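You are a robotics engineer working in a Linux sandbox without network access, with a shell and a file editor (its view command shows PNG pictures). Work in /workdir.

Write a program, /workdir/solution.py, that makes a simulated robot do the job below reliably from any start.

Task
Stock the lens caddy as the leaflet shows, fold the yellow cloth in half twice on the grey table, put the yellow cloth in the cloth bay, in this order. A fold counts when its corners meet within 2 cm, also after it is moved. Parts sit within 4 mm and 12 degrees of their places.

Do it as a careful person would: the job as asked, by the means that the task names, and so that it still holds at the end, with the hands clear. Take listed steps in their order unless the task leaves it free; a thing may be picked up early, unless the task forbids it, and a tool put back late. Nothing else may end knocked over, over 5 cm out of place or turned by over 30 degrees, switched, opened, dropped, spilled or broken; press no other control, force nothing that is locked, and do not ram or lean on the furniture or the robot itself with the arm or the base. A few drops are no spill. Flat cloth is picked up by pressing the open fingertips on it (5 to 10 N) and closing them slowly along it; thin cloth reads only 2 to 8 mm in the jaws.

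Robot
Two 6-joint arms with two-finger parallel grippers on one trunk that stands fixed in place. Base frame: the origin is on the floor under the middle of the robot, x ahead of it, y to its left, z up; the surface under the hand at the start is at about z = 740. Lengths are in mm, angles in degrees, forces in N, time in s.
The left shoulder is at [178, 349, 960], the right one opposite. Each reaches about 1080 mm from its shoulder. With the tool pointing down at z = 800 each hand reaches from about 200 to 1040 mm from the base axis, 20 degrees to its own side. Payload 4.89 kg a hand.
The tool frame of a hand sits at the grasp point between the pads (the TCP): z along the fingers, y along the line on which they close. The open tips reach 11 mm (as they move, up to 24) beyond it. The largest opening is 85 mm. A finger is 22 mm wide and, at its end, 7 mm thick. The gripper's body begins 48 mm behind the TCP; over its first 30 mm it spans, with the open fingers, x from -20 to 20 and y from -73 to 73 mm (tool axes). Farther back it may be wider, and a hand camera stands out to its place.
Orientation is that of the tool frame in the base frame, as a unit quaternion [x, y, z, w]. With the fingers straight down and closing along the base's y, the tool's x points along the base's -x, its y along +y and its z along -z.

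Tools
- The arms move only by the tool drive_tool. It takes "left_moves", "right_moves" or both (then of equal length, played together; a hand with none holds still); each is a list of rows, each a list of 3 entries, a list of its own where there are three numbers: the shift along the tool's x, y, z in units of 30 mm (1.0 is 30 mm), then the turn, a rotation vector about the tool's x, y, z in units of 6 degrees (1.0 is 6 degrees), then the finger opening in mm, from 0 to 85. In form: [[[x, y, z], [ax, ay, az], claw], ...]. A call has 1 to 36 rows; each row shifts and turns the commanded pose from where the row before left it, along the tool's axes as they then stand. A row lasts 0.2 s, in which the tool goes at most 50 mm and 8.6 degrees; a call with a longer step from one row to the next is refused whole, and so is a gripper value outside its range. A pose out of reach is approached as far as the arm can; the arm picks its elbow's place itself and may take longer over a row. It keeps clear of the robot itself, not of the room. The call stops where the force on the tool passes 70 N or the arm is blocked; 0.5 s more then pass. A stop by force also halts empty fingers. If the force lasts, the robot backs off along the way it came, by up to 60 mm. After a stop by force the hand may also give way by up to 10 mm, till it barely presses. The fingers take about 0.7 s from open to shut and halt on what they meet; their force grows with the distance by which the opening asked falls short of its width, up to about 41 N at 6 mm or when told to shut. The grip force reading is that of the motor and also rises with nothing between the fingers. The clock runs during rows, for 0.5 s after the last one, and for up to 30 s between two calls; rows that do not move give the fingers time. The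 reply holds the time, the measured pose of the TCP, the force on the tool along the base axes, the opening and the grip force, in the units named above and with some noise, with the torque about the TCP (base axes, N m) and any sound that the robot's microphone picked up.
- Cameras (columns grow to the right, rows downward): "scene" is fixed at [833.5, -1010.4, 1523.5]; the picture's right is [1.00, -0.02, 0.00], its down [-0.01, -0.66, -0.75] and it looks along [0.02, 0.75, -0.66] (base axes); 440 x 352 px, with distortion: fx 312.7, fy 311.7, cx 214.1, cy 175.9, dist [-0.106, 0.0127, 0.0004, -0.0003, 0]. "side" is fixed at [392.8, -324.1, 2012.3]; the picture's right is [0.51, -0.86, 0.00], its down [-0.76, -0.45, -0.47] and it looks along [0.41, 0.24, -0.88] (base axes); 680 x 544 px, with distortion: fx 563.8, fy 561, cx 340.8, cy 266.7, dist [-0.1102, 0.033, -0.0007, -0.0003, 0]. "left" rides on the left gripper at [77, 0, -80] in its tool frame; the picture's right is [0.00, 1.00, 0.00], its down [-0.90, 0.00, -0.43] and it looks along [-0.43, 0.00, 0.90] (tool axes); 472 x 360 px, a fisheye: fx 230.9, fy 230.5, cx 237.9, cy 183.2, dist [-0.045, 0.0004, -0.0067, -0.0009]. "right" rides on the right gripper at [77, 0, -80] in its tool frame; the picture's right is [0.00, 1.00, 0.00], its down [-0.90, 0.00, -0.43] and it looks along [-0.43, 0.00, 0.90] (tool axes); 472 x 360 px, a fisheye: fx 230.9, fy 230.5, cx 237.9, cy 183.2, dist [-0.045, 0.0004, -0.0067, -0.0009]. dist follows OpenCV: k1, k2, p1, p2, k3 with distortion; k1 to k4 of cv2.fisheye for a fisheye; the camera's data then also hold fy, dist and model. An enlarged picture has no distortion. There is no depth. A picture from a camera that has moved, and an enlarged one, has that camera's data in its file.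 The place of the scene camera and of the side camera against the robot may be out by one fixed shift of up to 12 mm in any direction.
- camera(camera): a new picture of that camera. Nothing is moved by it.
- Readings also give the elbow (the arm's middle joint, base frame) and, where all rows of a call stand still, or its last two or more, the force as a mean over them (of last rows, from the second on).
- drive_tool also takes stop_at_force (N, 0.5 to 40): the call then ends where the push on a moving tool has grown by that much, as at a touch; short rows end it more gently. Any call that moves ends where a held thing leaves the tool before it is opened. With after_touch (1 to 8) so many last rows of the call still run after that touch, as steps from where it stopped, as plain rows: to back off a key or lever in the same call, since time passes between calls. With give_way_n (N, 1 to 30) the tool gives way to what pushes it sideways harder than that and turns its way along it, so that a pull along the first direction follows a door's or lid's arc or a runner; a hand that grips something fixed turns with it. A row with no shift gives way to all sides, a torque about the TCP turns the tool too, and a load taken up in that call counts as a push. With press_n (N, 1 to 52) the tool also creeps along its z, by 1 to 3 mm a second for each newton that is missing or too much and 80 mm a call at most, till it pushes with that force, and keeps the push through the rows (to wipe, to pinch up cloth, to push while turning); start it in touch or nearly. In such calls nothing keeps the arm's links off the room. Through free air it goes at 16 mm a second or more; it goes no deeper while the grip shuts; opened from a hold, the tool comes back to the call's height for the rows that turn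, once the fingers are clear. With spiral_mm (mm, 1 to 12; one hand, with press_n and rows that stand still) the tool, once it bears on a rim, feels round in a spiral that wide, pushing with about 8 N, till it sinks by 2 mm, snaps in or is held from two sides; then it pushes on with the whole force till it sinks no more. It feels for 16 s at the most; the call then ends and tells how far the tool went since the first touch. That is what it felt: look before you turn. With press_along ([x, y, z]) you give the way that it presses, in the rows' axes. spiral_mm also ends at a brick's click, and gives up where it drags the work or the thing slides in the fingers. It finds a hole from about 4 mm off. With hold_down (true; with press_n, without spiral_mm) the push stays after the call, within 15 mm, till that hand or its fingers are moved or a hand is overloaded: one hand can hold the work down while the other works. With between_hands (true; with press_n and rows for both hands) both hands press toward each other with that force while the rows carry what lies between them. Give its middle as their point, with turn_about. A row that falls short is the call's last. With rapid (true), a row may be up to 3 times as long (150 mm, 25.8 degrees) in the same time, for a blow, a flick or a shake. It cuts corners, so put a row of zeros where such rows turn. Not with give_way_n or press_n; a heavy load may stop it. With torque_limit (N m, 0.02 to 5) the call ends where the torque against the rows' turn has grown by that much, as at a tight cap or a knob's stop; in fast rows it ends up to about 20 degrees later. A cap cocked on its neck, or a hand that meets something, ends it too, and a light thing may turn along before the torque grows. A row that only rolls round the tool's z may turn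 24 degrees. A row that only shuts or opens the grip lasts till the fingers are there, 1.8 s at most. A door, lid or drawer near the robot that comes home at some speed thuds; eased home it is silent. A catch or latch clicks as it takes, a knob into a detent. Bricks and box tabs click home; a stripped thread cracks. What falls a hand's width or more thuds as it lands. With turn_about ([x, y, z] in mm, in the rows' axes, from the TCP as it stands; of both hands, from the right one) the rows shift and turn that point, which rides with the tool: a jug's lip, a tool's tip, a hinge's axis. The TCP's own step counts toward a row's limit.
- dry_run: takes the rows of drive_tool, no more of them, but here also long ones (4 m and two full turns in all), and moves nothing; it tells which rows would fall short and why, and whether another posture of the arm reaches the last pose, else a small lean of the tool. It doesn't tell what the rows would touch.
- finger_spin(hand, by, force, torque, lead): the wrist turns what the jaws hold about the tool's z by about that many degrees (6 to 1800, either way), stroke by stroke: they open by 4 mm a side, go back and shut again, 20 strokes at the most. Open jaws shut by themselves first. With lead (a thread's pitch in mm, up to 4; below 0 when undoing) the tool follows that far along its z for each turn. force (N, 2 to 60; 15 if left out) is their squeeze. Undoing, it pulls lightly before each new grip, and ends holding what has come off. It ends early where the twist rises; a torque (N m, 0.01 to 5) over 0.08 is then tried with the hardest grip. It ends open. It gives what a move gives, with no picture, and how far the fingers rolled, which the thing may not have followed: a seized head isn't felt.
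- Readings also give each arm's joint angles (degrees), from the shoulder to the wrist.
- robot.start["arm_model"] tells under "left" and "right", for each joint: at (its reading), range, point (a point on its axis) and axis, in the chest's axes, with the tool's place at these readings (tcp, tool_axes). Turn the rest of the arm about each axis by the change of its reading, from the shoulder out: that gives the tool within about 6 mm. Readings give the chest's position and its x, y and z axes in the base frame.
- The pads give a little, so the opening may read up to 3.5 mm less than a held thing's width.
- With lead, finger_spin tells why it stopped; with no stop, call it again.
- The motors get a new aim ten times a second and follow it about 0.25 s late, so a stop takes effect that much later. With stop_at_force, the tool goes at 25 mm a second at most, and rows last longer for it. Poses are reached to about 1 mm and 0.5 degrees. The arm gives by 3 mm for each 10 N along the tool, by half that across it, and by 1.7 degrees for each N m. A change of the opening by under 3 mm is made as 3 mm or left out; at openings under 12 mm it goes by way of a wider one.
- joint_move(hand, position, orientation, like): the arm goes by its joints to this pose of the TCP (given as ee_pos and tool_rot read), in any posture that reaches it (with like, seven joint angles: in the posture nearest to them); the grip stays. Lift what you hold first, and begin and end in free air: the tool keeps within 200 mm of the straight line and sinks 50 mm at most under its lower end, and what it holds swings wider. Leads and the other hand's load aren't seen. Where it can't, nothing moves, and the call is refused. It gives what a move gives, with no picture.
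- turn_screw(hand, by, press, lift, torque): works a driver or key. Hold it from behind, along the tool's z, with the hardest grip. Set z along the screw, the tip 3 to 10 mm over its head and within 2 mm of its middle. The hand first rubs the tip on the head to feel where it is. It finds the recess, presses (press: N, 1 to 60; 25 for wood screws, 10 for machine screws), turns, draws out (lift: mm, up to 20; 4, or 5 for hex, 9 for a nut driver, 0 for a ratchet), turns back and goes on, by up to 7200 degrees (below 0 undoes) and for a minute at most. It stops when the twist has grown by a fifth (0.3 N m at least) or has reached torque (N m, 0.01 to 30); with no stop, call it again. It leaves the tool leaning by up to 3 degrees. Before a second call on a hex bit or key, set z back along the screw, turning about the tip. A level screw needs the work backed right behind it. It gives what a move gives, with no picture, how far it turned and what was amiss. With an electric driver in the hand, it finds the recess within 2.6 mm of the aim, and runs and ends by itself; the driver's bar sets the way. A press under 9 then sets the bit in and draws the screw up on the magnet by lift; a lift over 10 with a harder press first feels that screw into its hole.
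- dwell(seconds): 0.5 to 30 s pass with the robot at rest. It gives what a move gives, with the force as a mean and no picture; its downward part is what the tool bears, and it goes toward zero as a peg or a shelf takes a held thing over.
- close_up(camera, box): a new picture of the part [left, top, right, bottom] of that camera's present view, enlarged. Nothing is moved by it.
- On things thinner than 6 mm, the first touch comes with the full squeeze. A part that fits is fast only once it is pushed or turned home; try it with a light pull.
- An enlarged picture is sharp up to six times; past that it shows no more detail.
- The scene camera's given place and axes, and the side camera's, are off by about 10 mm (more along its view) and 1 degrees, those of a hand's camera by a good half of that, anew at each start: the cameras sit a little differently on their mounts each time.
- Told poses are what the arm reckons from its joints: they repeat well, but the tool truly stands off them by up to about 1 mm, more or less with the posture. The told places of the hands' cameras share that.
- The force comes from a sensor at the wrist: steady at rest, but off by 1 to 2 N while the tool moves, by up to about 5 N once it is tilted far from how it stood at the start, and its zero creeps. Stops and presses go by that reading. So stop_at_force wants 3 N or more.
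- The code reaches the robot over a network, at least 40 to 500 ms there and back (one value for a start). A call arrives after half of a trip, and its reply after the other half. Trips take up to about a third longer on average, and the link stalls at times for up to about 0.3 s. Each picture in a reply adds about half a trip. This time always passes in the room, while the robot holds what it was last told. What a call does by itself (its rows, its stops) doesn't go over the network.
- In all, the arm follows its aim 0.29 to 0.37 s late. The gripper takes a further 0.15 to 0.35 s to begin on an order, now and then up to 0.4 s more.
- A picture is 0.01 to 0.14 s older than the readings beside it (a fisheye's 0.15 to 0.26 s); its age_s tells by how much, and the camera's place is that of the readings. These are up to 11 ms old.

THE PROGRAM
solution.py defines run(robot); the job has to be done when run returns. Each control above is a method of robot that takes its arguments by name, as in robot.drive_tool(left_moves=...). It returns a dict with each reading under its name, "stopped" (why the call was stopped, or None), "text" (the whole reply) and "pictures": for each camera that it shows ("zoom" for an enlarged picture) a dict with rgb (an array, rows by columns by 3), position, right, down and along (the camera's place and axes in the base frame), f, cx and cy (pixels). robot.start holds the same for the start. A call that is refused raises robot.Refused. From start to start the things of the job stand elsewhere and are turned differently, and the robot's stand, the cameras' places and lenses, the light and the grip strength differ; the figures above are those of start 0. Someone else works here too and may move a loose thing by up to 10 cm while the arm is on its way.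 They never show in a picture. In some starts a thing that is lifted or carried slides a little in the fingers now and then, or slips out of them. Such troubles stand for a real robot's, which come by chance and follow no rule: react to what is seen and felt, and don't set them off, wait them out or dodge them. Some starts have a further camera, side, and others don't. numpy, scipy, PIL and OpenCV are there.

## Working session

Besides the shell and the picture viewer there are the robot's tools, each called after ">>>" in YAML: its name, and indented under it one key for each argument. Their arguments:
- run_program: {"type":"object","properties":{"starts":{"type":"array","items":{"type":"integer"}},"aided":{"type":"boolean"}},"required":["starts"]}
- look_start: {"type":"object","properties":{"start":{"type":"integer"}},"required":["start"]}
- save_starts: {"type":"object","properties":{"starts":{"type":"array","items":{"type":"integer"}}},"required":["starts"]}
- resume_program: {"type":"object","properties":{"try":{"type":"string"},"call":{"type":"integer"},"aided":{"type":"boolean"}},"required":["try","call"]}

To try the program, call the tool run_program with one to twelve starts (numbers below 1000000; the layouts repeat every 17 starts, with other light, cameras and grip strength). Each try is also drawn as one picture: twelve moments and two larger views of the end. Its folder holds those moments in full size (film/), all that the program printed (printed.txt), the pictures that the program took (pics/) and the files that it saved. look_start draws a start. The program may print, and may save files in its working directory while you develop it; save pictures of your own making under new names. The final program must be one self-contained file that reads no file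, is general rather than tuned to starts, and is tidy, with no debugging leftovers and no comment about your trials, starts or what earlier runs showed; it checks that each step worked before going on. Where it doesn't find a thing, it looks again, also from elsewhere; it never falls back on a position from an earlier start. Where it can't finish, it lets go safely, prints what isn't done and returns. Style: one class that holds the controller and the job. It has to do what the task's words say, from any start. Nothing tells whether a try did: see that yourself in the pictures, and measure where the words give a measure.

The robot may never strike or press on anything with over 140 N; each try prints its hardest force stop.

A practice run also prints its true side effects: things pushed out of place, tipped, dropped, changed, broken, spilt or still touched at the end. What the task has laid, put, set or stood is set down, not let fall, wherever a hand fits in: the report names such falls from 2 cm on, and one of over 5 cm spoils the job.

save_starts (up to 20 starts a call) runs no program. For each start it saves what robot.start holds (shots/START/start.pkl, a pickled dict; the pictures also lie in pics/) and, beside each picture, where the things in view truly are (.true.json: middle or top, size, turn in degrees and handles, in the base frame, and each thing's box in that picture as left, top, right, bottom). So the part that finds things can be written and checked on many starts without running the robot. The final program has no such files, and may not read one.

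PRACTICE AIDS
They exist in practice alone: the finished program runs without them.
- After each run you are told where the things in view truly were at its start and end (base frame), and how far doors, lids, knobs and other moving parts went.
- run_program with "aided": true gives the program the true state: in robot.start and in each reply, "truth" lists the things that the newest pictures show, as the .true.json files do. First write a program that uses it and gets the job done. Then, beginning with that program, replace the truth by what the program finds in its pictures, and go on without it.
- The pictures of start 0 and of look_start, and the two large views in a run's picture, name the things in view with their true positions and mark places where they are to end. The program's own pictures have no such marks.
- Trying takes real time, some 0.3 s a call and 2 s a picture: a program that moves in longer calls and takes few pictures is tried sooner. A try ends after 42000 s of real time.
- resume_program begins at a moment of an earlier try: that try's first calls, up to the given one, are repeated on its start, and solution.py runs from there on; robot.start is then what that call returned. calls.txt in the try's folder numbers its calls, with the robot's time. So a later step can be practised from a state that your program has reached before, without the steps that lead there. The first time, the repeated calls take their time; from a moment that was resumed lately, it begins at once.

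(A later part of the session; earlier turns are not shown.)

```bash
cd /workdir; sed -n 1500,2010p solution.py
```

```text
        """The least cost at which each hand takes one of its options clear of the other, and the poses."""
        streams = [self.allowed(hand, options[hand], rises) for hand in options]
        found = [[] for _ in options]
        for count in (1, 8, 60):
            found = [some + list(islice(stream, count)) for some, stream in zip(found, streams)]
            for choice in sorted(product(*found), key=lambda choice: sum(option[0] for option in choice)):
                if len(choice) < 2 or self.apart(choice[0][2], choice[1][2]) > gap:
                    return sum(option[0] for option in choice), {hand: one[1] for hand, one in zip(options, choice)}
        return np.inf, None

    # ---------------------------------------------------------- seeing the cloth

    def spot_cloth(self, pictures):
        """Points all over the cloth, roughly; none if the pictures don't show it."""
        grid = self.plane(self.table[0], self.table[1], 8.0, TABLE_Z + 20)
        yellow = self.share(pictures, [self.coloured(picture, "yellow") for picture in pictures], grid)[0]
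        return grid[ndimage.binary_opening(yellow > 0.5, iterations=2)]

    def cloth_mask(self, picture, pixels, least):
        """Which of a grid of pixels show the largest yellow patch; None if it has fewer than so many."""
        yellow = self.sample(self.coloured(picture, "yellow"), pixels) > 0.5
        patches = ndimage.label(ndimage.binary_opening(ndimage.binary_closing(yellow, iterations=2)))[0]
        sizes = np.bincount(patches.ravel(), minlength=2)[1:]
        if sizes.max() < least:
            return None
        mask = ndimage.binary_fill_holes(patches == 1 + sizes.argmax())
        tone = self.sample(picture["tone"], pixels)
        tint = 1 - tone[..., 2] / np.maximum(tone[..., 0], 0.05)
        mask = (ndimage.binary_erosion(mask, iterations=3)
                | ndimage.binary_dilation(mask, iterations=2) & (tint > 0.62 * np.median(tint[mask])))
        return ndimage.gaussian_filter(mask.astype(float), 1.0) > 0.5

    def trace(self, picture, low, high):
        """The cloth as a picture shows it from above, mapped at 1 mm to the pixel between two places; or None.

        depth is the distance from its outline, positive inside, and rough how much it is creased.
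        """
        grid = self.plane(low, high, 1.0, self.ground((low + high) / 2) + 2)
        pixels = self.project(picture, grid)
        tone = self.sample(picture["tone"], pixels)
        mask = self.cloth_mask(picture, pixels, 0.07 * CLOTH ** 2)
        if mask is None:
            return None
        outline = max(cv2.findContours(mask.astype(np.uint8), cv2.RETR_EXTERNAL, cv2.CHAIN_APPROX_NONE)[0], key=len)
        outline = ndimage.gaussian_filter1d(outline[:, 0, ::-1].astype(float), 1.5, axis=0, mode="wrap")
        run = np.cumsum(np.linalg.norm(outline - np.roll(outline, 1, 0), axis=1))
        outline = np.stack([np.interp(np.arange(0, run[-1], 1.0), run, axis, period=run[-1]) for axis in outline.T], -1)
        depth = ndimage.distance_transform_edt(mask) - ndimage.distance_transform_edt(~mask)
        shade = np.log(tone[..., :2].mean(-1) + 0.05)
        rough = ndimage.gaussian_gradient_magnitude(shade, 2.0) * (depth > 5)
        shown = ndimage.binary_erosion(self.sample(picture["open"], pixels) > 0.99)
        return dict(grid=grid, origin=grid[0, 0, :2], depth=depth, rough=rough, outline=outline + grid[0, 0, :2],
                    middle=grid[mask].mean(0), area=mask.sum() / CLOTH ** 2, whole=shown[depth > -4].all(),
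                    eye=picture["eye"])

    def relief(self, pictures, grid):
        """How high the cloth stands over a grid: the level at which its weave matches in neighbouring pictures."""
        levels = np.arange(-7.5, 50, 1.5)
        layers = [np.dstack([np.log(picture["rgb"][..., :2].mean(-1) + 8),
                             picture["open"] * self.coloured(picture, "yellow")]) for picture in pictures]
        costs = []
        for level in levels:
            weaves, missed = [], 0.0
            for picture, layer in zip(pictures, layers):
                shade, yellow = cv2.split(self.sample(layer, self.project(picture, grid + level * UP)))
                weave = ndimage.gaussian_filter(shade, 1.0) - ndimage.gaussian_filter(shade, (1.0, 3.5))
                weaves.append(weave / np.sqrt(cv2.GaussianBlur(weave ** 2, (0, 0), 3.0) + 1e-6))
                missed += (1 - yellow) / len(pictures)
            costs.append(cv2.GaussianBlur(np.var(weaves, 0) + 0.6 * missed, (0, 0), 4.0))
        best = np.clip(np.argmin(costs, 0), 1, len(levels) - 2)
        below, at, above = np.take_along_axis(np.array(costs), np.array([best - 1, best, best + 1]), 0)
        height = levels[best] + 1.5 * np.clip((below - above) / np.maximum(2 * (below + above - 2 * at), 1e-6), -1, 1)
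        glare = self.sample(pictures[0]["rgb"][..., 0], self.project(pictures[0], grid)) > 250
        sure = (at < 0.62 * np.median(costs, 0)) & (ndimage.uniform_filter(1.0 * glare, 15) < 0.4)
        return np.where(sure, height, 0.0)

    def mapped(self, cloth, key, points):
        """The values of one of the cloth's maps at these points."""
        return self.sample(cloth[key], (np.asarray(points)[..., :2] - cloth["origin"])[..., ::-1], -300.0)

    def bends(self, cloth, arm):
        """The angle at each point of the outline between the points that far along it on both sides."""
        outline = cloth["outline"]
        ahead, behind = (self.unit(np.roll(outline, shift, 0) - outline) for shift in (-arm, arm))
        angles = np.degrees(np.arccos(np.clip(np.sum(ahead * behind, -1), -1, 1)))
        return np.where(self.mapped(cloth, "depth", outline + 11 * self.unit(ahead + behind)) > 0, angles, 180)

    def vertices(self, cloth):
        """The outline's corners, each with its place, its angle and the ends of its two straight sides.

        clean tells how flat and square it is, and trust how likely it is a corner of the cloth itself:
        those are sharp, where a fold is round, and often have a whole side of the cloth beside them.
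        """
        outline, angles = cloth["outline"], self.bends(cloth, 22)
        tips = np.clip(ndimage.minimum_filter1d(self.bends(cloth, 6), 17, mode="wrap"), 100, 150)
        found = []
        for index in np.flatnonzero((angles == ndimage.minimum_filter1d(angles, 41, mode="wrap")) & (angles < 145)):
            place, ways, ends = outline[index], [], []
            for way in (1, -1):
                side = np.roll(outline, -index, 0)[::way][4:int(1.1 * CLOTH)]
                ways.append(self.unit(side[30:50].mean(0) - side[:12].mean(0)))
                lengths = [length for length in range(10, len(side), 3)
                           if self.bow(side[:length]) < 2.5 + 0.035 * length]
                ends.append(side[max(lengths, default=10)])
            angle = np.degrees(np.arccos(ways[0] @ ways[1]))
            patch = self.plane((6, 6), (56, 56), 2.0, 0)[..., :2].reshape(-1, 2)
            rough = np.percentile(self.mapped(cloth, "rough", place + patch[patch.sum(1) < 70] @ ways), 95)
            runs = np.linalg.norm(ends - place, axis=1)
            clean = np.exp(-((angle - 90) / 24) ** 2 - (rough / 0.022) ** 2) * min(1.0, runs.min() / 60)
            whole = np.exp(-((runs - 0.97 * CLOTH) / 20) ** 2).max()
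            odds = np.exp((116 - tips[index]) / 10 + 1.7 * whole + 1.9 * clean + 0.09 * max(0, 75 - angle))
            found.append(dict(place=place, angle=angle, ends=ends, clean=clean, trust=odds / (1 + odds)))
        return found

    def bow(self, line):
        """How far a line of points strays from the chord between its ends."""
        along = self.unit(line[-1] - line[0])
        return np.abs((line - line[0]) @ [-along[1], along[0]]).max()

    def see_cloth(self, near):
        """Looks down on the cloth near a place till it is wholly in view; returns its map, or None."""
        hands = HANDS if self.ground(near) > TABLE_Z else HANDS[::-1]
        for hand, distance in ((hands[0], 370), (hands[0], 370), (hands[0], 450), (hands[1], 450)):
            middle = np.r_[near[:2], self.ground(near) + 2]
            poses = [self.viewpoint(hand, middle + [0, aside, 0], distance, 0) for aside in (0, 60, -60)]
            if any(pose is None for pose in poses):
                continue
            self.park(OTHER[hand])
            self.opening[hand] = 85.0
            if self.travel(hand, poses[0], rest=2):
                continue
            cloth = self.trace(self.look(hand), middle - 280, middle + 280)
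            if cloth is not None and cloth["whole"]:
                low, high = cloth["outline"].min(0) - 20, cloth["outline"].max(0) + 20
                bounds = np.c_[cloth["outline"], np.full(len(cloth["outline"]), middle[2])][::10, None] + 25 * AROUND
                pictures = [self.look(hand, bounds)]
                for pose in poses[1:]:
                    self.go(hand, pose, rest=3)
                    pictures.append(self.look(hand, bounds))
                cloth = self.trace(pictures[0], low, high)
            if cloth is not None and cloth["whole"]:
                return dict(cloth, height=self.relief(pictures, cloth["grid"]))
            near = near if cloth is None else cloth["middle"]
        return None

    def leeway(self, points):
        """How far these points lie inside the free part of the table."""
        return self.sample(self.free, (points[..., :2] - self.table[0] + 200)[..., ::-1] / 4, -200.0)

    def find_cloth(self, near):
        """The cloth's map, from near a place or else from wherever on the table it lies."""
        for hand in (*HANDS[::-1], None):
            cloth = None if near is None else self.see_cloth(near)
            if cloth is not None:
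                return cloth
            points = self.spot_cloth(self.overview(hand)) if hand else []
            near = np.median(points, 0) if len(points) else None
        raise self.Unfinished("the cloth was not found")

    def map_room(self):
        """Maps the free part of the table and fills what stands on it with balls."""
        grid = self.plane(self.table[0] - 200, self.table[1] + 200, 4.0, TABLE_Z)
        local = self.caddy[1].inv().apply(grid.reshape(-1, 3) - self.caddy[0]).reshape(grid.shape)
        outside = (np.abs(local[..., :2]) - CADDY_HALF).max(-1)
        free = ((grid[..., :2] > self.table[0]) & (grid[..., :2] < self.table[1])).all(-1) & (outside > 0)
        divider = (outside < 0) & (np.abs(local[..., 1] - BAY_MIDDLE[1] + BAY_HALF[1] + 2) < 2)
        walls = (np.abs(outside + 2) < 2) | divider
        balls = [np.insert(grid[walls][::3] + (CADDY_TOP - 5) * UP, 3, 5.0, axis=1)]
        for name, (foot, rotation) in self.parts.items():
            radius = PARTS[name]["hole"][2]
            axis = np.linspace(radius, self.height(name) - radius / 2, 5)[:, None] * rotation.apply(UP)
            balls.append(np.insert(foot + axis, 3, radius + 2, axis=1))
            free &= np.linalg.norm(grid[..., :2] - foot[:2], axis=-1) > radius + 10
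        if self.leaflet is not None:
            behind, aside, _ = np.moveaxis(grid - self.leaflet, -1, 0)
            free &= (behind < -8) | (behind > EASEL_DEPTH) | (np.abs(aside) > EASEL_HALF + 8)
            board = [self.leaflet + [6, y, 4] + share * EASEL_TOP for share in np.linspace(0, 1, 13)
                     for y in np.linspace(8 - EASEL_HALF, EASEL_HALF - 8, 15)]
            balls.append(np.insert(board, 3, 22.0, axis=1))
        self.free = 4 * (ndimage.distance_transform_edt(free) - ndimage.distance_transform_edt(~free))
        self.clutter = np.vstack(balls)

    # -------------------------------------------------------- handling the cloth

    def pinch_options(self, place, yaw, opening, cost=0.0):
        """Costs and poses at which the open fingertips stand on both sides of a place, at any pitch."""
        options, place = [], np.r_[place[:2], self.ground(place)]
        for pitch in range(-40, 41, 8):
            pose = np.array([0, 0, 0, yaw, pitch, 0], float)
            touch = [np.clip(pitch / 2, -7, 7), 0, self.tip_length(opening) + 1.5]
            pose[:3] = place - self.attitude(pose).apply(touch)
            options.append((cost + abs(pitch) / 6 + pitch ** 2 / 150, pose))
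        return options

    def corner_options(self, hand, cloth, place, inward):
        """Pinches, at every yaw, as near to a place on the outline as can be; best with their ridge along a way inward.

        Both fingertips have to stand on the cloth unless it is bunched up between them.
        """
        spots = self.plane(place - 70, place + 70, 2.0, 0).reshape(-1, 3)
        spots = spots[(self.mapped(cloth, "depth", spots) > 7) & (spots[:, 0] > self.table[0][0] + 22)]
        bunched = self.mapped(cloth, "height", spots) > 9
        costs = np.linalg.norm(spots[:, :2] - place, axis=1) / 2
        costs += 0.7 * np.maximum(0, 14 - self.mapped(cloth, "depth", spots))
        costs += sum(25 * (np.linalg.norm(spots[:, :2] - miss[:2], axis=1) < 26) for miss in self.missed)
        low = self.clutter[self.clutter[:, 2] < TABLE_Z + CADDY_TOP]
        costs += 3 * np.maximum(0, 36 - np.linalg.norm(spots[:, None, :2] - low[:, :2], axis=-1).min(1))
        options = []
        for askew in range(-180, 180, 15) if len(spots) else ():
            yaw = self.wrap(self.heading(inward) + askew, self.bearing(hand, place))
            pads = self.turn(yaw).apply([[0, PINCH / 2 + 3, 0], [0, -PINCH / 2 - 3, 0]])
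            short = np.maximum(0, 7 - self.mapped(cloth, "depth", spots[:, None] + pads).min(1))
            total = costs + np.where(short < 3.5, 0.7 * short, np.where(bunched, 6.0, 100.0))
            cost = total.min() + 9 * np.sin(np.radians(askew)) ** 2 + abs(askew) / 30 + 4 * (askew != 0)
            options += self.pinch_options(spots[total.argmin()], yaw, PINCH, cost) if total.min() < 100 else []
        return options

    def unshifted(self, hand, cloth):
        """Whether a hand's camera shows the cloth where it was mapped."""
        picture = self.look(hand)
        yellow = self.coloured(picture, "yellow")
        # Where it is overexposed, the cloth looks as white as the table.
        picture["open"] *= yellow | (picture["rgb"][..., :2].min(-1) < 236)
        grid = self.plane(self.tips(hand) - 90, self.tips(hand) + 90, 3.0, TABLE_Z + 3)
        yellow, shown = self.share([picture], [yellow], grid)
        depth = self.mapped(cloth, "depth", grid)
        blur = np.percentile(cloth["height"][cloth["depth"] > 5], 95)
        inside, outside = (shown > 0) & (depth > 8 + blur / 2), (shown > 0) & (depth < -12 - 1.5 * blur)
        wrong = np.sum(inside & (yellow < 0.5)) + np.sum(outside & (yellow > 0.5))
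        return wrong < 40 + 0.12 * inside.sum()

    def outside(self, hand, pose, middle, rise):
        """The pose raised, and drawn away from the middle between the hands as far as there is room."""
        away = np.r_[(pose[:2] - middle[:2]) / max(50.0, np.linalg.norm(pose[:2] - middle[:2])), 0, 0, 0, 0]
< truncated lines 235-263 >
...e jaws through these openings with their tips pressed on the cloth, each hand along its slide."""
        rows = {}
        for hand, grip in self.pinched.items():
            pose = self.pose(hand)
            way = self.attitude(pose).inv().apply(self.turn(pose[3]).apply(grip["slide"]))
            changes = np.diff(openings, prepend=self.opening[hand])
            rows[hand] = [[(-way * change / 60).tolist(), [0, 0, 0], float(opening)]
                          for opening, change in zip(openings, changes)]
            self.opening[hand] = float(openings[-1])
        self.drive(rows, press_n=press)

    def grips(self, hand):
        return self.width(hand) > 0.6

    def holds_cloth(self):
        return all(self.grips(hand) for hand in self.pinched or self.clamped)

    def hold(self):
        """The middle between the pinching fingertips, and their span."""
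        tips = np.array([self.tips(hand) for hand in self.pinched])
        return tips.mean(0), np.linalg.norm(tips[0] - tips[-1])

    def stance(self, middle, heading, span, grips=None):
        """The cost and the poses, leaning as little as they may, of holding the cloth in this way."""
        options = {}
        for hand, grip in (grips or self.pinched).items():
            place = middle + self.turn(heading).apply([0, grip["side"] * span / 2, 0])
            wanted = heading + grip["twist"]
            yaw = np.clip(wanted, *(self.bearing(hand, place) + np.array([-145, 145])))
            sideways = 1.5 if place[2] > TABLE_Z + 35 else 6.0
            options[hand] = [(np.hypot(pitch - grip["pitch"], sideways * roll) / 3 + abs(wanted - yaw),
                              self.tips_at(place, yaw, pitch, roll))
                             for pitch, roll in LEANS if sideways * abs(roll) < 150]
        return self.easiest(options)

    @staticmethod
    def stages(stations):
        """The stations after the first, with more between them; closest together where things on the table are near."""
        stations, stages = [np.r_[station] for station in stations], []
        for first, second in zip(stations, stations[1:]):
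            apart = 55 if min(first[2], second[2]) < TABLE_Z + CARRY else 170
            count = 1 + int(max(abs(second[3] - first[3]) / 25, np.linalg.norm(second[:3] - first[:3]) / apart))
            stages += list(np.linspace(first, second, count + 1)[1:])
        return stages

    def bring(self, *stations, **options):
        """Carries the pinched cloth through stations of middle, heading and span; tells whether it got there."""
        middle, span = self.hold()
        stages = self.stages([(middle, self.facing, span), *stations])
        ways = [self.stance(at[:3], *at[3:])[1] for at in stages]
        if None in ways:
            return False
        stopped = self.move({hand: [way[hand] for way in ways] for hand in self.pinched}, **options)
        self.facing = stages[-1][3]
        if stopped:
            self.facing += np.mean([self.pose(hand)[3] - ways[-1][hand][3] for hand in self.pinched])
        return not stopped and self.holds_cloth()

    def stretch(self, most):
        """Draws the hands apart till the cloth between them is taut, and eases off a little."""
        middle, span = self.hold()
        poses = self.stance(middle, self.facing, most)[1]
        if poses is not None:
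            self.move({hand: [pose] for hand, pose in poses.items()}, step=2.5, stop_at_force=3.5)
        middle, span = self.hold()
        return self.holds_cloth() and self.bring((middle, self.facing, span - 8), step=10.0, rest=2)

    def plan_lay(self, footprint, path, ends, headings, aim):
        """The stations along which the hanging cloth is laid on a free part of the table, or None.

        The footprint and the path, as steps ahead and up, are given from where the hands' middle
        ends, with x along their heading. It ends at one of the ends, best with the cloth near the aim;
        headings rates each heading.
        """
        plans, span = [], self.hold()[1]
        for heading, awkward in headings.items():
            turn = self.turn(heading)
            room = self.leeway(ends[:, None] + turn.apply(footprint)).min(1)
            reach = np.linalg.norm(ends + turn.apply(footprint.mean(0)) - aim, axis=1)
            costs = 2 * np.maximum(0, 25 - room) + reach / 10 + awkward
            plans += [(costs[index], ends[index], heading) for index in np.argsort(costs)[:1 + 10 // len(headings)]]
        best = np.inf, None
        for cost, end, heading in sorted(plans, key=lambda plan: plan[0])[:10]:
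            way = self.turn(heading).apply([1, 0, 0])
            stations = [(end + ahead * way + up * UP, heading, span) for ahead, up in path]
            if cost < best[0]:
                cost += sum(self.stance(*station)[0] for station in (*stations[:2], stations[-1])) / 3
                best = min(best, (cost, stations), key=lambda plan: plan[0])
        return best[1]

    def lay(self, depth, half_width, awkward):
        """Lays the cloth, which hangs this deep, out by drawing it along the table; tells whether that worked."""
        footprint = self.footprint((25, half_width), (-235, max(half_width, 85)), (-depth - DRAG, 20))
        path = [(-depth - DRAG, depth + 15), (-DRAG - 20, 35), (0, LOW)]
        ends = self.plane(self.table[0], self.table[1], 12.0, TABLE_Z).reshape(-1, 3)
        headings = {heading: awkward(heading) for heading in self.wrap(np.arange(0, 360, 15), self.facing)}
        stations = self.plan_lay(footprint, path, ends, headings, WORKPLACE)
        return (stations is not None and self.bring(stations[0], step=30.0, rest=6)
                and self.bring(*stations[1:], step=22.0, rest=2))

    def lay_over_edge(self, length, half_width, aim):
        """Lets the cloth hang down before the table and draws it in over the edge, which opens its hems.

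        Tells whether that went as planned.
        """
        reach = length + 25
        footprint = self.footprint((20, half_width), (-length, half_width))
        path = [(-reach - 70, length + 40), (-reach - 55, 40), (-reach, 26), (-45, 22), (0, LOW)]
        ends = self.plane(self.table[0], self.table[1], 20.0, TABLE_Z)[0] + [reach, 0, 0]
        stations = self.plan_lay(footprint, path, ends, {self.wrap(0.0, self.facing): 0}, aim)
        return (stations is not None and self.bring(stations[0], step=30.0, rest=3)
                and self.bring(*stations[1:], step=22.0, rest=2))

    def unpinch(self, smooth):
        """Sets the pinched cloth down, lowering it first if it still hangs, and lifts the hands off it.

        To smooth it, the fingertips press on it while they part, and come off it gently, as it is stretched then.
        Returns the place near which it lies.
        """
        (middle, span), hands = self.hold(), list(self.pinched)
        if middle[2] > self.ground(middle) + 30:
            places = self.plane(self.table[0], self.table[1], 20.0, TABLE_Z).reshape(-1, 3)
            far = np.linalg.norm(places - WORKPLACE, axis=1)
            place = places[np.argmax(np.minimum(self.leeway(places), 150) - far / 5)]
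            self.bring((np.r_[place[:2], max(middle[2], TRAVEL_Z)], self.facing, span), step=25.0)
            self.bring((place + 18 * UP, self.facing, span), step=25.0)
        middle = self.hold()[0]
        if smooth:
            self.move({hand: [self.raised(self.pose(hand), self.ground(middle) + 4 - self.tips(hand)[2])]
                       for hand in hands}, step=5.0, stop_at_force=4)
            room = self.apart(np.array([[*self.tips(hand), 0] for hand in hands]), self.clutter)
            widest = np.clip(room - 16, 20, PINCH + 15)
            self.gather(np.r_[0, 0, 0, np.arange(12, widest - 3, 4.4), widest, widest, widest], 6)
            self.move({hand: [self.raised(self.pose(hand), 4)] for hand in hands}, step=0.6)
        else:
            self.jaws({hand: 30.0 for hand in hands}, 5)
        self.pinched = {}
        self.move({hand: [self.raised(self.pose(hand), 40)] for hand in hands}, step=10.0)
        self.move({hand: [self.outside(hand, self.pose(hand), middle, HOVER - 40)] for hand in hands}, step=25.0)
        return middle

    # ------------------------------------------------------- spreading the cloth

    @staticmethod
    def footprint(*corners):
        """Points all over a shape that is symmetric about the x axis, from the corners of one half."""
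        return np.array([[x, share * y, 0] for first, second in zip(corners, corners[1:])
                         for x, y in np.linspace(first, second, 6) for share in np.linspace(-1, 1, 7)])

    def corner_holds(self, cloth, pairs):
        """Places by which the crumpled cloth could be taken up, one each or else two, and how much they promise."""
        corners = self.vertices(cloth)
        for corner in corners:
            corner["used"] = any(np.linalg.norm(place[:2] - corner["place"]) < 60 for place in self.released)
        holds = [(0.12 + 0.3 * corner["trust"] - abs(corner["angle"] - 70) / 600 - 0.3 * corner["used"],
                  [corner["place"]]) for corner in corners]
        ends = [(corner, dict(place=end, trust=0.0, clean=0.0, used=False))
                for corner in corners for end in corner["ends"]]
        for one, other in [*combinations(corners, 2), *ends] if pairs else ():
            span = np.linalg.norm(one["place"] - other["place"])
            straight = np.abs(self.mapped(cloth, "depth", np.linspace(one["place"], other["place"], 20))).max() < 16
            value = 0.2 * (one["trust"] + other["trust"]) + 0.15 * (one["clean"] + other["clean"])
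            value += 0.25 * min(1.0, span / (CLOTH - 15)) - 0.6 * (one["used"] and other["used"])
            if span < 1.14 * CLOTH:
                value += 0.3 * one["trust"] * other["trust"] + 0.12 * straight
            if span > 135:
                holds.append((value, [one["place"], other["place"]]))
        return holds

    def edge_holds(self, cloth):
        """The sides of a roughly square cloth as holds. The near one can't be drawn in over the table's edge."""
        return [(2 - 0.15 * min(3.0, self.flaw(cloth, side)) - 0.9 * (rank == 0), list(side))
                for rank, side in enumerate(self.sides(cloth))]

    def plan_hold(self, cloth, places):
        """The cost of pinching these places, the poses, and the heading behind which the cloth trails."""
        middle = np.mean(places, 0)
        way = self.unit(middle - cloth["middle"][:2] + [12, 0])
        if len(places) == 1:
            choices = [{"right": places[0]}, {"left": places[0]}]
        else:
            line = self.unit(places[0] - places[1])
            way = way - (way @ line) * line
            choices = [dict(zip(HANDS, order)) for order in (places, places[::-1])
                       if (order[0] - order[1]) @ [0, 1] > -0.3 * np.linalg.norm(order[0] - order[1])]
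        plans = []
        for choice in choices:
            options = {hand: self.corner_options(hand, cloth, place, 0.15 * self.unit(middle - place) - way)
                       for hand, place in choice.items()}
            cost, poses = self.easiest(options, (0, HOVER), ARM_GAP + PINCH / 2)
            if len(choice) > 1:
                cost += abs(self.wrap(self.heading(choice["left"] - choice["right"]) - 100)) / 4
                cost += 40 * (self.wrap(self.heading(choice["left"] - choice["right"]) - self.heading(way)) < 0)
            plans.append((cost + 30 * ("right" not in choice), poses, self.heading(way)))
        return min(plans, key=lambda plan: plan[0])

    def off_line(self, heading, wanted):
        """How far the line from the right hand to the left would be from a wanted one, at this heading."""
        return abs(heading + self.wrap(90 * self.pinched["left"]["side"] + self.facing, 90) - self.facing - wanted)

    def lay_spread(self):
        """Lays the cloth that hangs between both hands, over the table's edge if they face that way."""
        span = self.hold()[1]
        if self.pinched["left"]["side"] > 0:
            return self.lay_over_edge(np.interp(span, [200, 280], [235, 200]), span / 2 + 35, WORKPLACE)
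        return self.lay(CLOTH, span / 2 + 25, lambda heading: self.off_line(heading, 90) / 1.5)

    def shake_out(self, cloth):
        """Takes the cloth up by its best corners and lays it out anew; returns the place near which it then lies."""
        # Small, and no larger than before two hands last laid it: it is doubled up and has to hang from one corner.
        doubled = cloth["area"] < min(0.45, self.last_area + 0.04) or self.folds == 2
        holds = self.corner_holds(cloth, not doubled) + (self.edge_holds(cloth) if cloth["area"] > 0.75 else [])
        holds = [(value + self.chance.normal(0, 0.04), places) for value, places in holds]
        self.folds = self.tries = 0
        best, poses = -np.inf, None
        for value, places in sorted(holds, key=lambda hold: -hold[0]):
            if value > best + 0.02:
                cost, *plan = self.plan_hold(cloth, places)
                if value - cost / 400 > best:
                    best, (poses, heading), anchor = value - cost / 400, plan, np.mean(places, 0)
        if poses is None:
            raise self.Unfinished("the cloth lies out of reach")
        laid = False
        if self.pinch(cloth, poses, heading, PINCH, anchor if len(poses) > 1 else None):
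            middle, span = self.hold()
            over = np.r_[(middle[:2] + cloth["middle"][:2]) / 2, TABLE_Z + 1.2 * CLOTH]
            if len(poses) == 1:
                laid = (self.bring((over, heading, 0), step=30.0)
                        and self.lay(1.3 * CLOTH, 20, lambda heading: abs(self.wrap(heading + 90)) / 3))
            else:
                square = min(heading + np.arange(-180, 181, 5), key=lambda heading: self.off_line(heading, 90))
                laid = (self.bring((over - 100 * UP, heading, span), (over, square, span), step=30.0, rest=3)
                        and self.stretch(1.36 * CLOTH) and self.lay_spread())
        if not self.pinched:
            return cloth["middle"]
        if laid:
            self.released, self.missed = [self.tips(hand) for hand in self.pinched], []
            self.last_area = cloth["area"] if len(poses) > 1 else 0.0
        return self.unpinch(True) - self.turn(self.facing).apply([120 * laid, 0, 0])

    @staticmethod
    def rectangle(cloth):
        """The sides, as vectors, of the least rectangle round the cloth; the short one first."""
        corners = cv2.boxPoints(cv2.minAreaRect(cloth["outline"].astype(np.float32))).astype(float)
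        return sorted(np.diff(corners[:3], axis=0), key=np.linalg.norm)

    def sides(self, cloth):
        """The sides between the cloth's four outermost points, the nearest first; each has its left end first."""
        short, long = (self.unit(way) for way in self.rectangle(cloth))
```

```bash
cd /workdir; sed -n 2010,2546p solution.py | head -c 29900
```

```text
        short, long = (self.unit(way) for way in self.rectangle(cloth))
        reach = cloth["outline"] @ np.array([short - long, short + long, long - short, -long - short]).T
        corners = np.array([cloth["outline"][far > far.max() - 1.5].mean(0) for far in reach.T])
        sides = [side[np.argsort(-side[:, 1])] for side in np.stack([corners, np.roll(corners, 1, 0)], 1)]
        return sorted(sides, key=lambda side: side[:, 0].mean())

    def inward(self, cloth, side):
        """The way that leads from a side straight into the cloth."""
        way = self.unit(side[0] - side[1])[::-1] * [1, -1]
        return way * np.sign(way @ (cloth["middle"][:2] - side[0]))

    @staticmethod
    def bluntness(points, corner, ways):
        """By how much the points near a corner fall short of the square one that they span along two outward ways."""
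        reach = points[np.linalg.norm(points - corner, axis=1) < 45] @ np.transpose(ways)
        return reach.max(0).sum() - reach.sum(1).max()

    def flaw(self, cloth, side):
        """How unlike a flat edge of the cloth, with both corners out, a side is. Up to 1 it will do."""
        line, inward = np.linspace(*side, 41), self.inward(cloth, side)
        band = line[3:-3, None] + np.arange(7, 25, 2)[:, None] * inward
        raised = self.mapped(cloth, "height", band) - np.percentile(cloth["height"][cloth["depth"] > 10], 20)
        flaws = (abs(np.linalg.norm(side[0] - side[1]) - 0.985 * CLOTH) / 11,
                 max(self.bluntness(cloth["outline"], end, [-inward, self.unit(end - line[20])]) for end in side) / 14,
                 np.percentile(raised, 80) / 5.5,
                 np.abs(self.mapped(cloth, "depth", line)).max() / 14,
                 np.percentile(self.mapped(cloth, "rough", band), 95) / 0.025)
        return max(flaws)

    def curl(self, cloth, side):
        """How high the folded cloth stands at that end of a side where its own corners lie."""
        corner = side[np.argmax(side @ self.turn(self.open_heading).apply(AROUND[0])[:2])]
        near = np.linalg.norm(cloth["grid"][..., :2] - corner, axis=-1) < 18
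        return np.median(cloth["height"][near & (cloth["depth"] > 0)])

    # ---------------------------------------- taking the cloth at the table's edge

    def find_edge(self):
        """Measures where exactly the table's front edge runs."""
        points = np.linspace(-220, 220, 80)[:, None] * AROUND[1]
        outline = points, np.tile(AROUND[1], (len(points), 1)), {}
        shifts = np.arange(-16.0, 17.0)[:, None] * AROUND[0]
        self.park("left")
        self.opening["right"] = 85.0
        for lane in (-150, -300, 0):
            place = np.array([self.table[0][0], lane, TABLE_Z])
            pose = self.viewpoint("right", place + [90, 0, 0], 280, 0)
            if pose is not None and not self.travel("right", pose, rest=3):
                picture = self.look("right")
                scores = self.sweep(picture, lambda *_: outline, (place, Rotation.identity()), shifts, 1.0)
                body = place + shifts[scores.argmax()], Rotation.identity()
                body, quality = self.align(picture, lambda *_: outline, body, [2, 0, 0, 0, 0, 0])
                if quality > 0.5:
                    self.table[0][0] = body[0][0]
                    return
        raise self.Unfinished("the table's edge was not made out")

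    def slide(self, cloth, place, along, moves):
        """Presses one hand's open fingertips on the cloth, on both sides of a place, and slides it.

        moves are the places to which that one goes, each with the angle by which the cloth has then been turned.
        Tells whether the hand got there.
        """
        plans = []
        for hand, twist in product(HANDS, (90, -90)):
            yaw = self.wrap(self.heading(along) + twist, self.bearing(hand, place))
            for options in zip(*(self.pinch_options(to, yaw + angle, STRADDLE) for to, angle in [(place, 0), *moves])):
                twisted = abs(yaw + moves[-1][1] / 2 - self.bearing(hand, place))
                plans.append((options[0][0] + 3 * (hand == "left") + twisted / 60, hand, [pose for _, pose in options]))
        for cost, hand, way in sorted(plans, key=lambda plan: plan[0]):
            if all(any(self.allowed(hand, [(cost, pose)], (0, HOVER))) for pose in self.passed(way)):
                break
        else:
            return False
        self.opening[hand] = STRADDLE
        if (not self.assemble({hand: self.raised(way[0], HOVER)})
                or self.go(hand, self.raised(way[0], 45), step=25.0, rest=2) or not self.unshifted(hand, cloth)):
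            return False
        self.go(hand, self.raised(way[0], 20), step=15.0)
        self.go(hand, self.raised(way[0], 2), step=5.0, stop_at_force=3)
        self.drive({hand: self.still(hand, 4)}, press_n=9)
        sunk = self.pose(hand)[2] - way[0][2]
        stopped = self.go(hand, *(self.raised(pose, sunk) for pose in way[1:]), step=8.0, rest=2, press_n=9)
        self.go(hand, self.raised(self.pose(hand), 8), step=2.5)
        self.go(hand, self.raised(self.pose(hand), HOVER), step=25.0)
        return not stopped

    def draw_in(self, cloth, side):
        """Slides the cloth that hangs over the table's edge back onto it; returns the place near which it then lies."""
        place = cloth["middle"]
        end = place + [self.table[0][0] + 24 - cloth["outline"][:, 0].min(), 0, 0]
        return end if self.slide(cloth, place, side[0] - side[1], [(end, 0)]) else place

    def best_lane(self, cloth, side, shape):
        """The y at which a side of the cloth can best be taken at the table's edge.

        shape is the cloth's outline as it will lie, from the middle of that side.
        """
        width = CLOTH / (2 if self.folds else 1)
        length, plan = (CLOTH, lambda lane: self.plan_fold(lane, width)) if self.folds < 2 else (width, self.plan_stow)
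        shape = np.vstack([shape, self.footprint((TAB, width / 2 + 15), (length, width / 2 + 15))])
        shape[:, 0] = self.table[0][0] + np.maximum(shape[:, 0] - TAB, 40)
        costs = {lane: abs(lane - cloth["middle"][1]) / 12 + 2 * max(0, 20 - self.leeway(shape + [0, lane, 0]).min())
                 for lane in range(-300, 41, 20)}
        best = np.inf, side[:, 1].mean()
        for lane in sorted(costs, key=costs.get):
            if costs[lane] < best[0] and (self.folds < 2 or best[0] == np.inf):
                best = min(best, (costs[lane] + plan(lane)[0], lane))
        return best[1]

    def offer(self, cloth, side):
        """Slides the cloth till a side stands out over the table's edge, where the hands can best take it.

        Returns the place near which it then lies.
        """
        angle = -self.heading(self.inward(cloth, side))
        # Pushed from its middle, a creased cloth can buckle; the next time it is drawn from nearer that side.
        share = 0.5 * (not self.folds and self.tries > 2 and abs(angle) < 15)
        place = cloth["middle"] + np.r_[share * (side.mean(0) - cloth["middle"][:2]), 0]
        outline = np.insert(cloth["outline"][::12] - place[:2], 2, 0, axis=1)
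        back = self.turn(angle).apply(np.r_[place[:2] - side.mean(0), 0])
        lane = self.best_lane(cloth, side, back + self.turn(angle).apply(outline))
        end = np.array([self.table[0][0] - TAB - (self.folds == 2), lane, TABLE_Z]) + back
        moves = [(end, angle)]
        if abs(angle) > 15:
            swept = np.vstack([self.turn(part).apply(outline) for part in np.linspace(0, angle, 8)])
            spots = self.plane(self.table[0], self.table[1], 10.0, TABLE_Z).reshape(-1, 3)
            costs = (np.linalg.norm(spots - place, axis=1) + np.linalg.norm(spots - end, axis=1)) / 12
            spots, costs = spots[costs < costs.min() + 40], costs[costs < costs.min() + 40]
            spot = spots[np.argmin(costs + 2 * np.maximum(0, 8 - self.leeway(spots[:, None] + swept).min(1)))]
            moves = [(spot, 0), (spot, angle), *moves]
        short, long = self.rectangle(cloth)
        along = long if np.linalg.norm(long) > 1.4 * np.linalg.norm(short) else side[0] - side[1]
        if not self.slide(cloth, place, along, moves):
            return cloth["middle"]
        self.open_heading += angle
        return end + cloth["middle"] - place

    def face_pose(self, hand, flat, place, heading=0.0, swing=0.0, tilt=0.0, opening=0.0):
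        """The pose that has the lower fingertip at a place.

        flat is the tool's rotation as it clamps a cloth that lies straight ahead. From there it is tilted
        about the line on which it closes, swung further over, and turned to a heading.
        """
        across = flat.inv().apply(AROUND[1])
        tip = np.array([0, -np.sign(flat.apply(AROUND[1])[0]) * opening / 2, self.tip_length(opening)])
        tip += 11 * abs(across[2]) * self.unit(UP - across[2] * across)
        tilted = flat * Rotation.from_euler("y", tilt, degrees=True)
        rotation = Rotation.from_euler("ZY", [heading, -swing], degrees=True) * tilted
        return self.pose_of(hand, place - rotation.apply(tip), rotation)

    def clamp_options(self, hand, y, sides):
        """Costs and poses at which a hand clamps the cloth at the table's edge, its camera on one of these sides."""
        options, place = [], np.array([self.table[0][0] - GAP, y, TABLE_Z + 10])
        for side, lean, tilt in product(sides, (42, 38, 34), range(-30, 31, 10)):
            flat = Rotation.from_euler("YX", [-lean, tilt], degrees=True) * self.attitude([0, 0, 0, -90 * side, 0, 0])
            if self.fits(hand, self.face_pose(hand, flat, place - [35, 0, 45], opening=85.0)):
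                cost = (42 - lean) ** 2 / 4 + abs(tilt) / 3 + tilt ** 2 / 100
                options.append((cost, self.face_pose(hand, flat, place)))
        return options

    def face_stance(self, flats, middle, heading, swing, span, give=24):
        """The cost and the poses of holding the clamped cloth in this way; the hands may give by some degrees."""
        options = {}
        for hand, flat in flats.items():
            place = middle + self.turn(heading).apply([0, SIDE[hand] * span / 2, 0])
            options[hand] = [(abs(more) / 3 + abs(tilt), self.face_pose(hand, flat, place, heading, swing + more, tilt))
                             for more, tilt in product(range(-give, give + 1, 6), repeat=2)]
        return self.easiest(options)

    def route(self, flats, stations, span):
        """The costs and the poses of holding the clamped cloth on its way from the first station through the others."""
        return [self.face_stance(flats, at[:3], *at[3:], span) for at in self.stages(stations)]

    def carry(self, *stations, **options):
        """Takes the clamped cloth through stations of middle, heading and swing; tells whether it got there."""
        ways = [poses for _, poses in self.route(self.clamped, (self.station, *stations), self.span)]
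        if None in ways:
            return False
        self.station = stations[-1]
        stopped = self.move({hand: [way[hand] for way in ways] for hand in self.clamped}, **options)
        return not stopped and self.holds_cloth()

    def stations(self, way, origin, heading=0.0):
        """The stations of a way that is given as steps ahead and up, and swings, from a place and along a heading."""
        return [(origin + self.turn(heading).apply([ahead, 0, up]), heading, swing) for ahead, up, swing in way]

    def work_jaws(self, openings):
        """Takes the clamping jaws through these openings while their lower fingertips stay at their places."""
        rows = {}
        for hand, flat in self.clamped.items():
            lower = -np.sign(flat.apply(AROUND[1])[0])
            tips = np.array([[0, lower * opening / 2, self.tip_length(opening)]
                             for opening in [self.opening[hand], *openings]])
            rows[hand] = [[(-step / 30).tolist(), [0, 0, 0], float(opening)]
                          for step, opening in zip(np.diff(tips, axis=0), openings)]
            self.opening[hand] = float(openings[-1])
        self.drive(rows)

    def at_edge(self, flats, lanes, *steps):
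        """The open hands' ways, each at its y, through steps ahead of the table's edge and up from it."""
        edge = np.array([self.table[0][0], 0, TABLE_Z])
        return {hand: [self.face_pose(hand, flat, edge + [ahead, lanes[hand], up], opening=85.0) for ahead, up in steps]
                for hand, flat in flats.items()}

    def approach(self, flats, lanes):
        """Brings the open hands before the cloth at the table's edge; tells whether they got there."""
        self.opening.update({hand: 85.0 for hand in flats})
        return (self.assemble({hand: way[0] for hand, way in self.at_edge(flats, lanes, (-35, 70)).items()})
                and not self.move(self.at_edge(flats, lanes, (-35, 10)), step=25.0, rest=2))

    def clamp(self, flats, lanes):
        """Shuts the jaws across the cloth where it stands out over the table's edge.

        The lower finger comes up from below. Tells whether they hold it.
        """
        if (self.move(self.at_edge(flats, lanes, (-35, -UNDER), (-12, -UNDER)), step=12.0)
                or self.move(self.at_edge(flats, lanes, (-GAP, -UNDER)), step=4.0, rest=1, stop_at_force=6)
                or self.move(self.at_edge(flats, lanes, (-GAP, GAP)), step=5.0, rest=1, stop_at_force=6)):
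            self.move(self.at_edge(flats, lanes, (-35, -UNDER), (-35, 70)), step=15.0)
            return False
        self.clamped = flats
        self.station = np.array([self.table[0][0] - GAP, np.mean(list(lanes.values())), TABLE_Z + GAP]), 0.0, 0.0
        self.span = np.ptp(list(lanes.values()))
        self.work_jaws(np.r_[np.arange(77, 20, -8), 15, 9, np.zeros(7)])
        if not self.holds_cloth():
            self.unclamp(32)
        return bool(self.clamped)

    def unclamp(self, back):
        """Opens the clamping jaws and draws the lower fingers from under the cloth, this far back and then up."""
        self.work_jaws([0, 8, 14, 20, 20, 20])
        hands, self.clamped = list(self.clamped), {}
        way = self.turn(self.station[1]).apply([-back, 0, 0])
        self.move({hand: [self.pose(hand) + np.r_[way + (36 - back) * UP, 0, 0, 0]] for hand in hands}, step=4.0)
        self.move({hand: [self.raised(self.pose(hand), HOVER)] for hand in hands}, step=20.0)

    # ------------------------------------------------- folding it and stowing it

    def plan_fold(self, lane, width):
        """The cost of folding a cloth of this width at this y, and the rotation in which each hand clamps it."""
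        span = width - 2 * INSET
        cost, poses = self.easiest({hand: self.clamp_options(hand, lane + SIDE[hand] * span / 2, [SIDE[hand]])
                                    for hand in HANDS})
        if poses is None:
            return cost, None
        flats = {hand: self.attitude(pose) for hand, pose in poses.items()}
        farthest = self.stations(FOLD_DRAW, np.array([self.table[0][0], lane, TABLE_Z]))[-1]
        return cost + self.face_stance(flats, *farthest, span)[0] / 2, flats

    def corner_ways(self, hand, heading):
        """The ways out of the cloth's corner on the robot's side and a hand's, if the cloth lies along a heading."""
        return self.turn(heading).apply([[-1, 0, 0], [0, SIDE[hand], 0]])

    def see_corner(self, hand, guess, heading):
        """That corner near a guess, as the hand's camera shows it; or None.

        Returns where on the table it appears, the cloth's points round it, and the camera's place.
        """
        ways = self.corner_ways(hand, heading)
        grid = np.r_[guess[:2], TABLE_Z + 2] + self.plane((-60, -80), (60, 50), 1.0, 0)[..., :2] @ ways
        picture = self.look(hand, grid[::20, ::20])
        mask = self.cloth_mask(picture, self.project(picture, grid), 300)
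        if mask is None:
            return None
        reach = grid[mask] @ ways.sum(0)
        corner = grid[mask][reach >= reach.max() - 2].mean(0)
        return corner, grid[mask], picture["eye"]

    def tab_corners(self, cloth, side):
        """Where the corners of the side that stands out over the table's edge would be if they didn't droop.

        The cloth's map and the hands' cameras show them from different directions. None if they can't be clamped.
        """
        edge, corners = self.table[0][0], []
        for hand, mapped in zip(HANDS, side):
            view = self.see_corner(hand, mapped, 0)
            if view is None:
                return None
            rays = np.array([np.r_[mapped, TABLE_Z + 2] - cloth["eye"], view[2] - view[0]])
            x, y, z = view[2] - np.linalg.lstsq(rays.T, view[2] - cloth["eye"], rcond=None)[0][1] * rays[1]
            corners.append([edge - 1 - np.sign(edge - x) * np.hypot(edge - x, z - TABLE_Z - 2), y, TABLE_Z])
        corners = np.array(corners)
        return corners if np.abs([edge - TAB - 2 - corners[:, 0], side[:, 1] - corners[:, 1]]).max() < 11 else None

    def fold(self, cloth, side):
        """Folds the cloth, whose near side stands out over the table's edge, in half.

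        It is lifted by that side's corners and its other half is drawn in over the edge, which smooths it.
        Returns the place near which it then lies.
        """
        def lanes(corners):
            return {hand: corner[1] - SIDE[hand] * INSET for hand, corner in zip(HANDS, corners)}

        origin = np.array([self.table[0][0], side[:, 1].mean(), TABLE_Z])
        _, flats = self.plan_fold(origin[1], np.ptp(side[:, 1]))
        corners = self.tab_corners(cloth, side) if flats and self.approach(flats, lanes(side)) else None
        if corners is None or not self.clamp(flats, lanes(corners)):
            return cloth["middle"]
        origin[1] = self.station[0][1]
        if not (self.carry(*self.stations(FOLD_HANG, origin), step=20.0, rest=5)
                and self.carry(*self.stations(FOLD_DRAW, origin), step=18.0, rest=3)
                and self.bring_corners_together(corners - origin + [GAP, 0, 0])):
            return self.give_up()
        self.open_heading = self.open_heading + self.station[1] if self.folds else 180.0
        self.folds, self.tries = self.folds + 1, 0
        self.unclamp(32)
        return self.station[0] + [50, 0, 0]

    def bring_corners_together(self, held):
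        """Lays the held corners, given from the middle between the fingertips, back on those that lie on the table.

        Those shift as the cloth bends over, so they are looked at anew on the way. Tells whether they lay well.
        """
        free = np.array([self.table[0][0] + TRAILING, self.station[0][1], TABLE_Z]) + held * [-1, 1, 0]
        # A cloth that is folded once has its own corners only on its open side.
        shares = 0.5 + self.folds * np.sign(np.sin(np.radians(self.open_heading))) * np.array([0.5, -0.5])
        for way, step, most in ((FOLD_BACK, 12.0, 13), (FOLD_DOWN, 5.0, 20), (FOLD_DOWN[-1:], 3.0, 20)):
            views = [self.see_corner(hand, guess, self.station[1]) for hand, guess in zip(HANDS, free)]
            if None in views:
                return False
            guesses, free = free, np.array([corner for corner, _, _ in views])
            heading = self.heading(free[0] - free[1]) - self.heading(held[0] - held[1])
            flaws = [self.bluntness(points, corner, self.corner_ways(hand, heading))
                     for hand, share, (corner, points, _) in zip(HANDS, shares, views) if share]
            flaws.append(abs(np.linalg.norm(held[0] - held[1]) - np.linalg.norm(free[0] - free[1])))
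            flaws.append((free - guesses)[:, 0].max() - 9)
            meeting = shares @ (free - self.turn(heading).apply(held)) + [2 * self.folds, 0, 3 * self.folds - 2]
            if (max(flaws) > most + 8 * self.slack()
                    or not self.carry(*self.stations(way, meeting, heading), step=step, rest=3)):
                return False
        return True

    def give_up(self):
        """Lays the clamped cloth down where there is most room; returns the place near which it then lies."""
        # That shifts the layers of a cloth that is folded once, so it will have to be laid out anew.
        self.tries += MOST_TRIES if self.folds == 1 else 1
        way, plans = LAY_OUT if len(self.clamped) > 1 and self.holds_cloth() else SET_DOWN, []
        for lane in range(-300, 41, 40):
            stations = self.stations(way, np.array([self.table[0][0], lane, TABLE_Z]))
            room = self.leeway(stations[-1][0] + self.footprint((10, 140), (-150, 140))).min()
            costs = [min(cost, 300) for cost, _ in self.route(self.clamped, stations, self.span)]
            cost = np.mean(costs) + max(costs) / 2 + abs(lane - self.station[0][1]) / 30 + max(0, 20 - room)
            plans.append((cost, stations))
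        for station in min(plans, key=lambda plan: plan[0])[1]:
            self.carry(station, step=15.0)
        self.unclamp(0)
        return self.station[0] - [100, 0, 0]

    def misfit(self, cloth):
        """How far the cloth's outline is from that of a neatly folded one. Up to 1 it will do."""
        seen = np.linalg.norm(self.rectangle(cloth), axis=1)
        gaps = (seen.prod() - cloth["area"] * CLOTH ** 2) / seen.sum()
        sides, leeway, most = ([129.5, 258], [6, 12], 8) if self.folds == 1 else ([130, 131], [7.5, 8], 5)
        return max(*(np.abs(seen - sides) / leeway), gaps / most)

    def plan_stow(self, lane):
        """The cost of stowing the cloth from this y, the hand's rotation and y in the clamp, and the stations.

        The cloth is held a little aside of its middle, towards its corners.
        """
        aside = 20 * np.sin(np.radians(self.open_heading))
        origin, plans = np.array([self.table[0][0], lane + aside, TABLE_Z]), []
        for hand in HANDS:
            for cost, pose, _ in islice(self.allowed(hand, self.clamp_options(hand, origin[1], (1, -1)), (0,)), 10):
                flats = {hand: self.attitude(pose)}
                for way in self.caddy[1].apply(AROUND[[0, 1, 3]]):
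                    middle = self.in_caddy(BAY_MIDDLE * [1, 1, 0]) + aside * np.cross(UP, way)
                    heading = self.wrap(self.heading(way), -30)
                    stations = self.stations(STOW_LIFT, origin) + self.stations(OVER_WALL, middle, heading)
                    plans.append((cost + 3 * self.face_stance(flats, *stations[-1], 0)[0], flats, stations))
        best = np.inf, None, None, None
        for cost, flats, stations in sorted(plans, key=lambda plan: plan[0]):
            if cost < best[0] - 5:
                costs = [cost for cost, _ in self.route(flats, stations, 0)]
                best = min(best, (cost + np.mean(costs), flats, origin[1], stations), key=lambda plan: plan[0])
        return best

    def stow(self, cloth, side):
        """Takes the folded cloth by its open side, which stands out over the table's edge, and lays it into the bay.

        Returns the place near which it then lies.
        """
        self.check_room()
        _, flats, lane, stations = self.plan_stow(side[:, 1].mean())
        if flats is None or np.abs(self.table[0][0] - TAB - 2 - side[:, 0]).max() > 9:
            return cloth["middle"]
        lanes = dict.fromkeys(flats, lane)
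        if not (self.approach(flats, lanes) and self.unshifted(*flats, cloth) and self.clamp(flats, lanes)):
            return cloth["middle"]
        if not (self.carry(*stations[:3], step=15.0, rest=3)
                and self.carry(*stations[3:5], step=20.0, rest=3)):
            return self.give_up()
        self.carry(*stations[5:], step=10.0, rest=2)
        self.unclamp(14)
        return self.in_caddy(BAY_MIDDLE)

    def in_bay(self, cloth):
        """Whether the cloth lies on the bay's floor, within its walls."""
        outline = np.c_[cloth["outline"], np.full(len(cloth["outline"]), TABLE_Z)]
        local = self.caddy[1].inv().apply(outline - self.caddy[0]) - BAY_MIDDLE
        return (np.abs(local[:, :2]) < BAY_HALF + 2).all()

    # ----------------------------------------------------------------- the job

    def prepare(self):
        """Finds the table and the things on it, and how both hands' cameras sit."""
        self.find_table()
        self.find_things()
        for _ in range(2):
            self.park(WORKER)
            if self.calibrate(OTHER[WORKER]):
                break
            self.park(OTHER[WORKER])
            self.find_things()
        self.park(OTHER[WORKER])

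    def stock_caddy(self):
        """Puts every part into its hole, in the leaflet's order."""
        for name in PARTS:
            if name not in self.stocked:
                self.stock(name)

    def check_stock(self):
        """Looks, from one side after another, whether every part has stayed in its hole, and puts back what hasn't."""
        self.check_room()
        missing = list(PARTS)
        for turn in (0, 90, -90):
            if missing and self.go_see(self.in_caddy(FOAM_MIDDLE) + 20 * UP, 290, turn, 0):
                picture = self.look(WORKER, self.foam_corners()[:, None] + [0 * UP, 80 * UP])
                missing = [name for name in missing if not self.in_hole(name, picture)]
        for name in missing:
            if not self.check_seat(name):
                self.parts.pop(name, None)
        self.stock_caddy()

    def survey_room(self):
        """Brings the map of the table up to date; returns the place near which the cloth lies, or None."""
        pictures = self.overview("right")
        self.leaflet = self.spot_leaflet(pictures)
        self.map_room()
        points = self.spot_cloth(pictures)
        return np.median(points, 0) if len(points) else None

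    def check_room(self):
        """Makes sure that the caddy still stands where it did."""
        self.park(OTHER[WORKER])
        if not self.check_caddy():
            self.find_things()
        self.map_room()

    def slack(self):
        """By what share the demands on the cloth are eased, as the steps that are left run out."""
        return np.interp(len(self.steps), [MOST_STEPS / 2, MOST_STEPS], [0, 0.6])

    def side_to_take(self, cloth):
        """The side by which the cloth can be folded or stowed as it lies now; None if it has to be laid out anew."""
        sides = self.sides(cloth)
        if self.folds:
            if self.stowed or self.misfit(cloth) > 1 + self.slack():
                return None
            short = [side for side in sides if np.linalg.norm(side[0] - side[1]) < 0.75 * CLOTH]
            return min(short, default=None, key=lambda side: (abs(self.heading(self.inward(cloth, side))) / 20
                                                              + (self.folds == 1) * self.curl(cloth, side)))
        offered = self.steps[-1:] == [self.offer]
        flaws = np.array([self.flaw(cloth, side) for side in sides]) * [0.7 if offered else 1, 1.2, 1.2, 1.2]
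        fit = flaws.min() < 1 + self.slack() and cloth["area"] > 0.65
        return sides[0 if flaws[0] < 1 else flaws.argmin()] if fit else None

    def next_step(self, cloth):
        """The step that the cloth is ready for, and the side that it concerns."""
        side, edge = self.side_to_take(cloth), self.table[0][0]
        if side is not None and self.steps[-1:] == [self.offer] and (side[:, 0] < edge).all():
            return self.stow if self.folds == 2 else self.fold, side
        if side is None or self.tries >= MOST_TRIES:
            return (self.shake_out,)
        return self.draw_in if cloth["outline"][:, 0].min() < edge + 2 else self.offer, side

    def fold_and_stow(self):
        """Folds the cloth twice and puts it into the bay, laying it out anew whenever a step has turned out badly."""
        self.find_edge()
        near = self.survey_room()
        while len(self.steps) < MOST_STEPS:
            cloth = self.find_cloth(near)
            self.stowed = self.ground(cloth["middle"]) > TABLE_Z
            if self.stowed and self.folds == 2 and self.in_bay(cloth) and self.misfit(cloth) < 1.25 + self.slack():
                return
            step, *side = self.next_step(cloth)
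            self.steps.append(step)
            self.tries += 1
            near = step(cloth, *side)
        raise self.Unfinished("the cloth could not be folded neatly")

    def clear_hands(self):
        """Sets down whatever the hands still hold, and draws them back."""
        if self.held:
            self.set_down()
        if self.pinched:
            self.unpinch(False)
        if self.clamped:
            self.give_up()
        self.assemble({})

    def undone(self):
        """What is missing from the job."""
        missing = [f"the {name} is not in its hole" for name in PARTS if name not in self.stocked]
        missing += ["the cloth is not folded twice"] * (self.folds < 2)
        return missing + ["the cloth is not in its bay"] * (not self.stowed)

    def attempt(self, step):
        """Tells whether a step ran to its end, and says why if it didn't."""
        try:
            step()
        except (self.Unfinished, self.robot.Refused, ArithmeticError, LookupError, ValueError) as trouble:
            print(f"{step.__name__} stopped: {trouble}")
            return False
        return True

    def complete(self, step):
        """Tries a step up to three times, letting go safely after each failure; tells whether it ran to its end."""
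        for _ in range(3):
            if self.attempt(step):
                return True
            self.attempt(self.clear_hands)
        return False

    def do(self):
        """Does the job as far as it can be done, and tells what is left."""
        for step in (self.prepare, self.stock_caddy, self.check_stock, self.fold_and_stow, self.check_stock):
            if not self.complete(step):
                break
```

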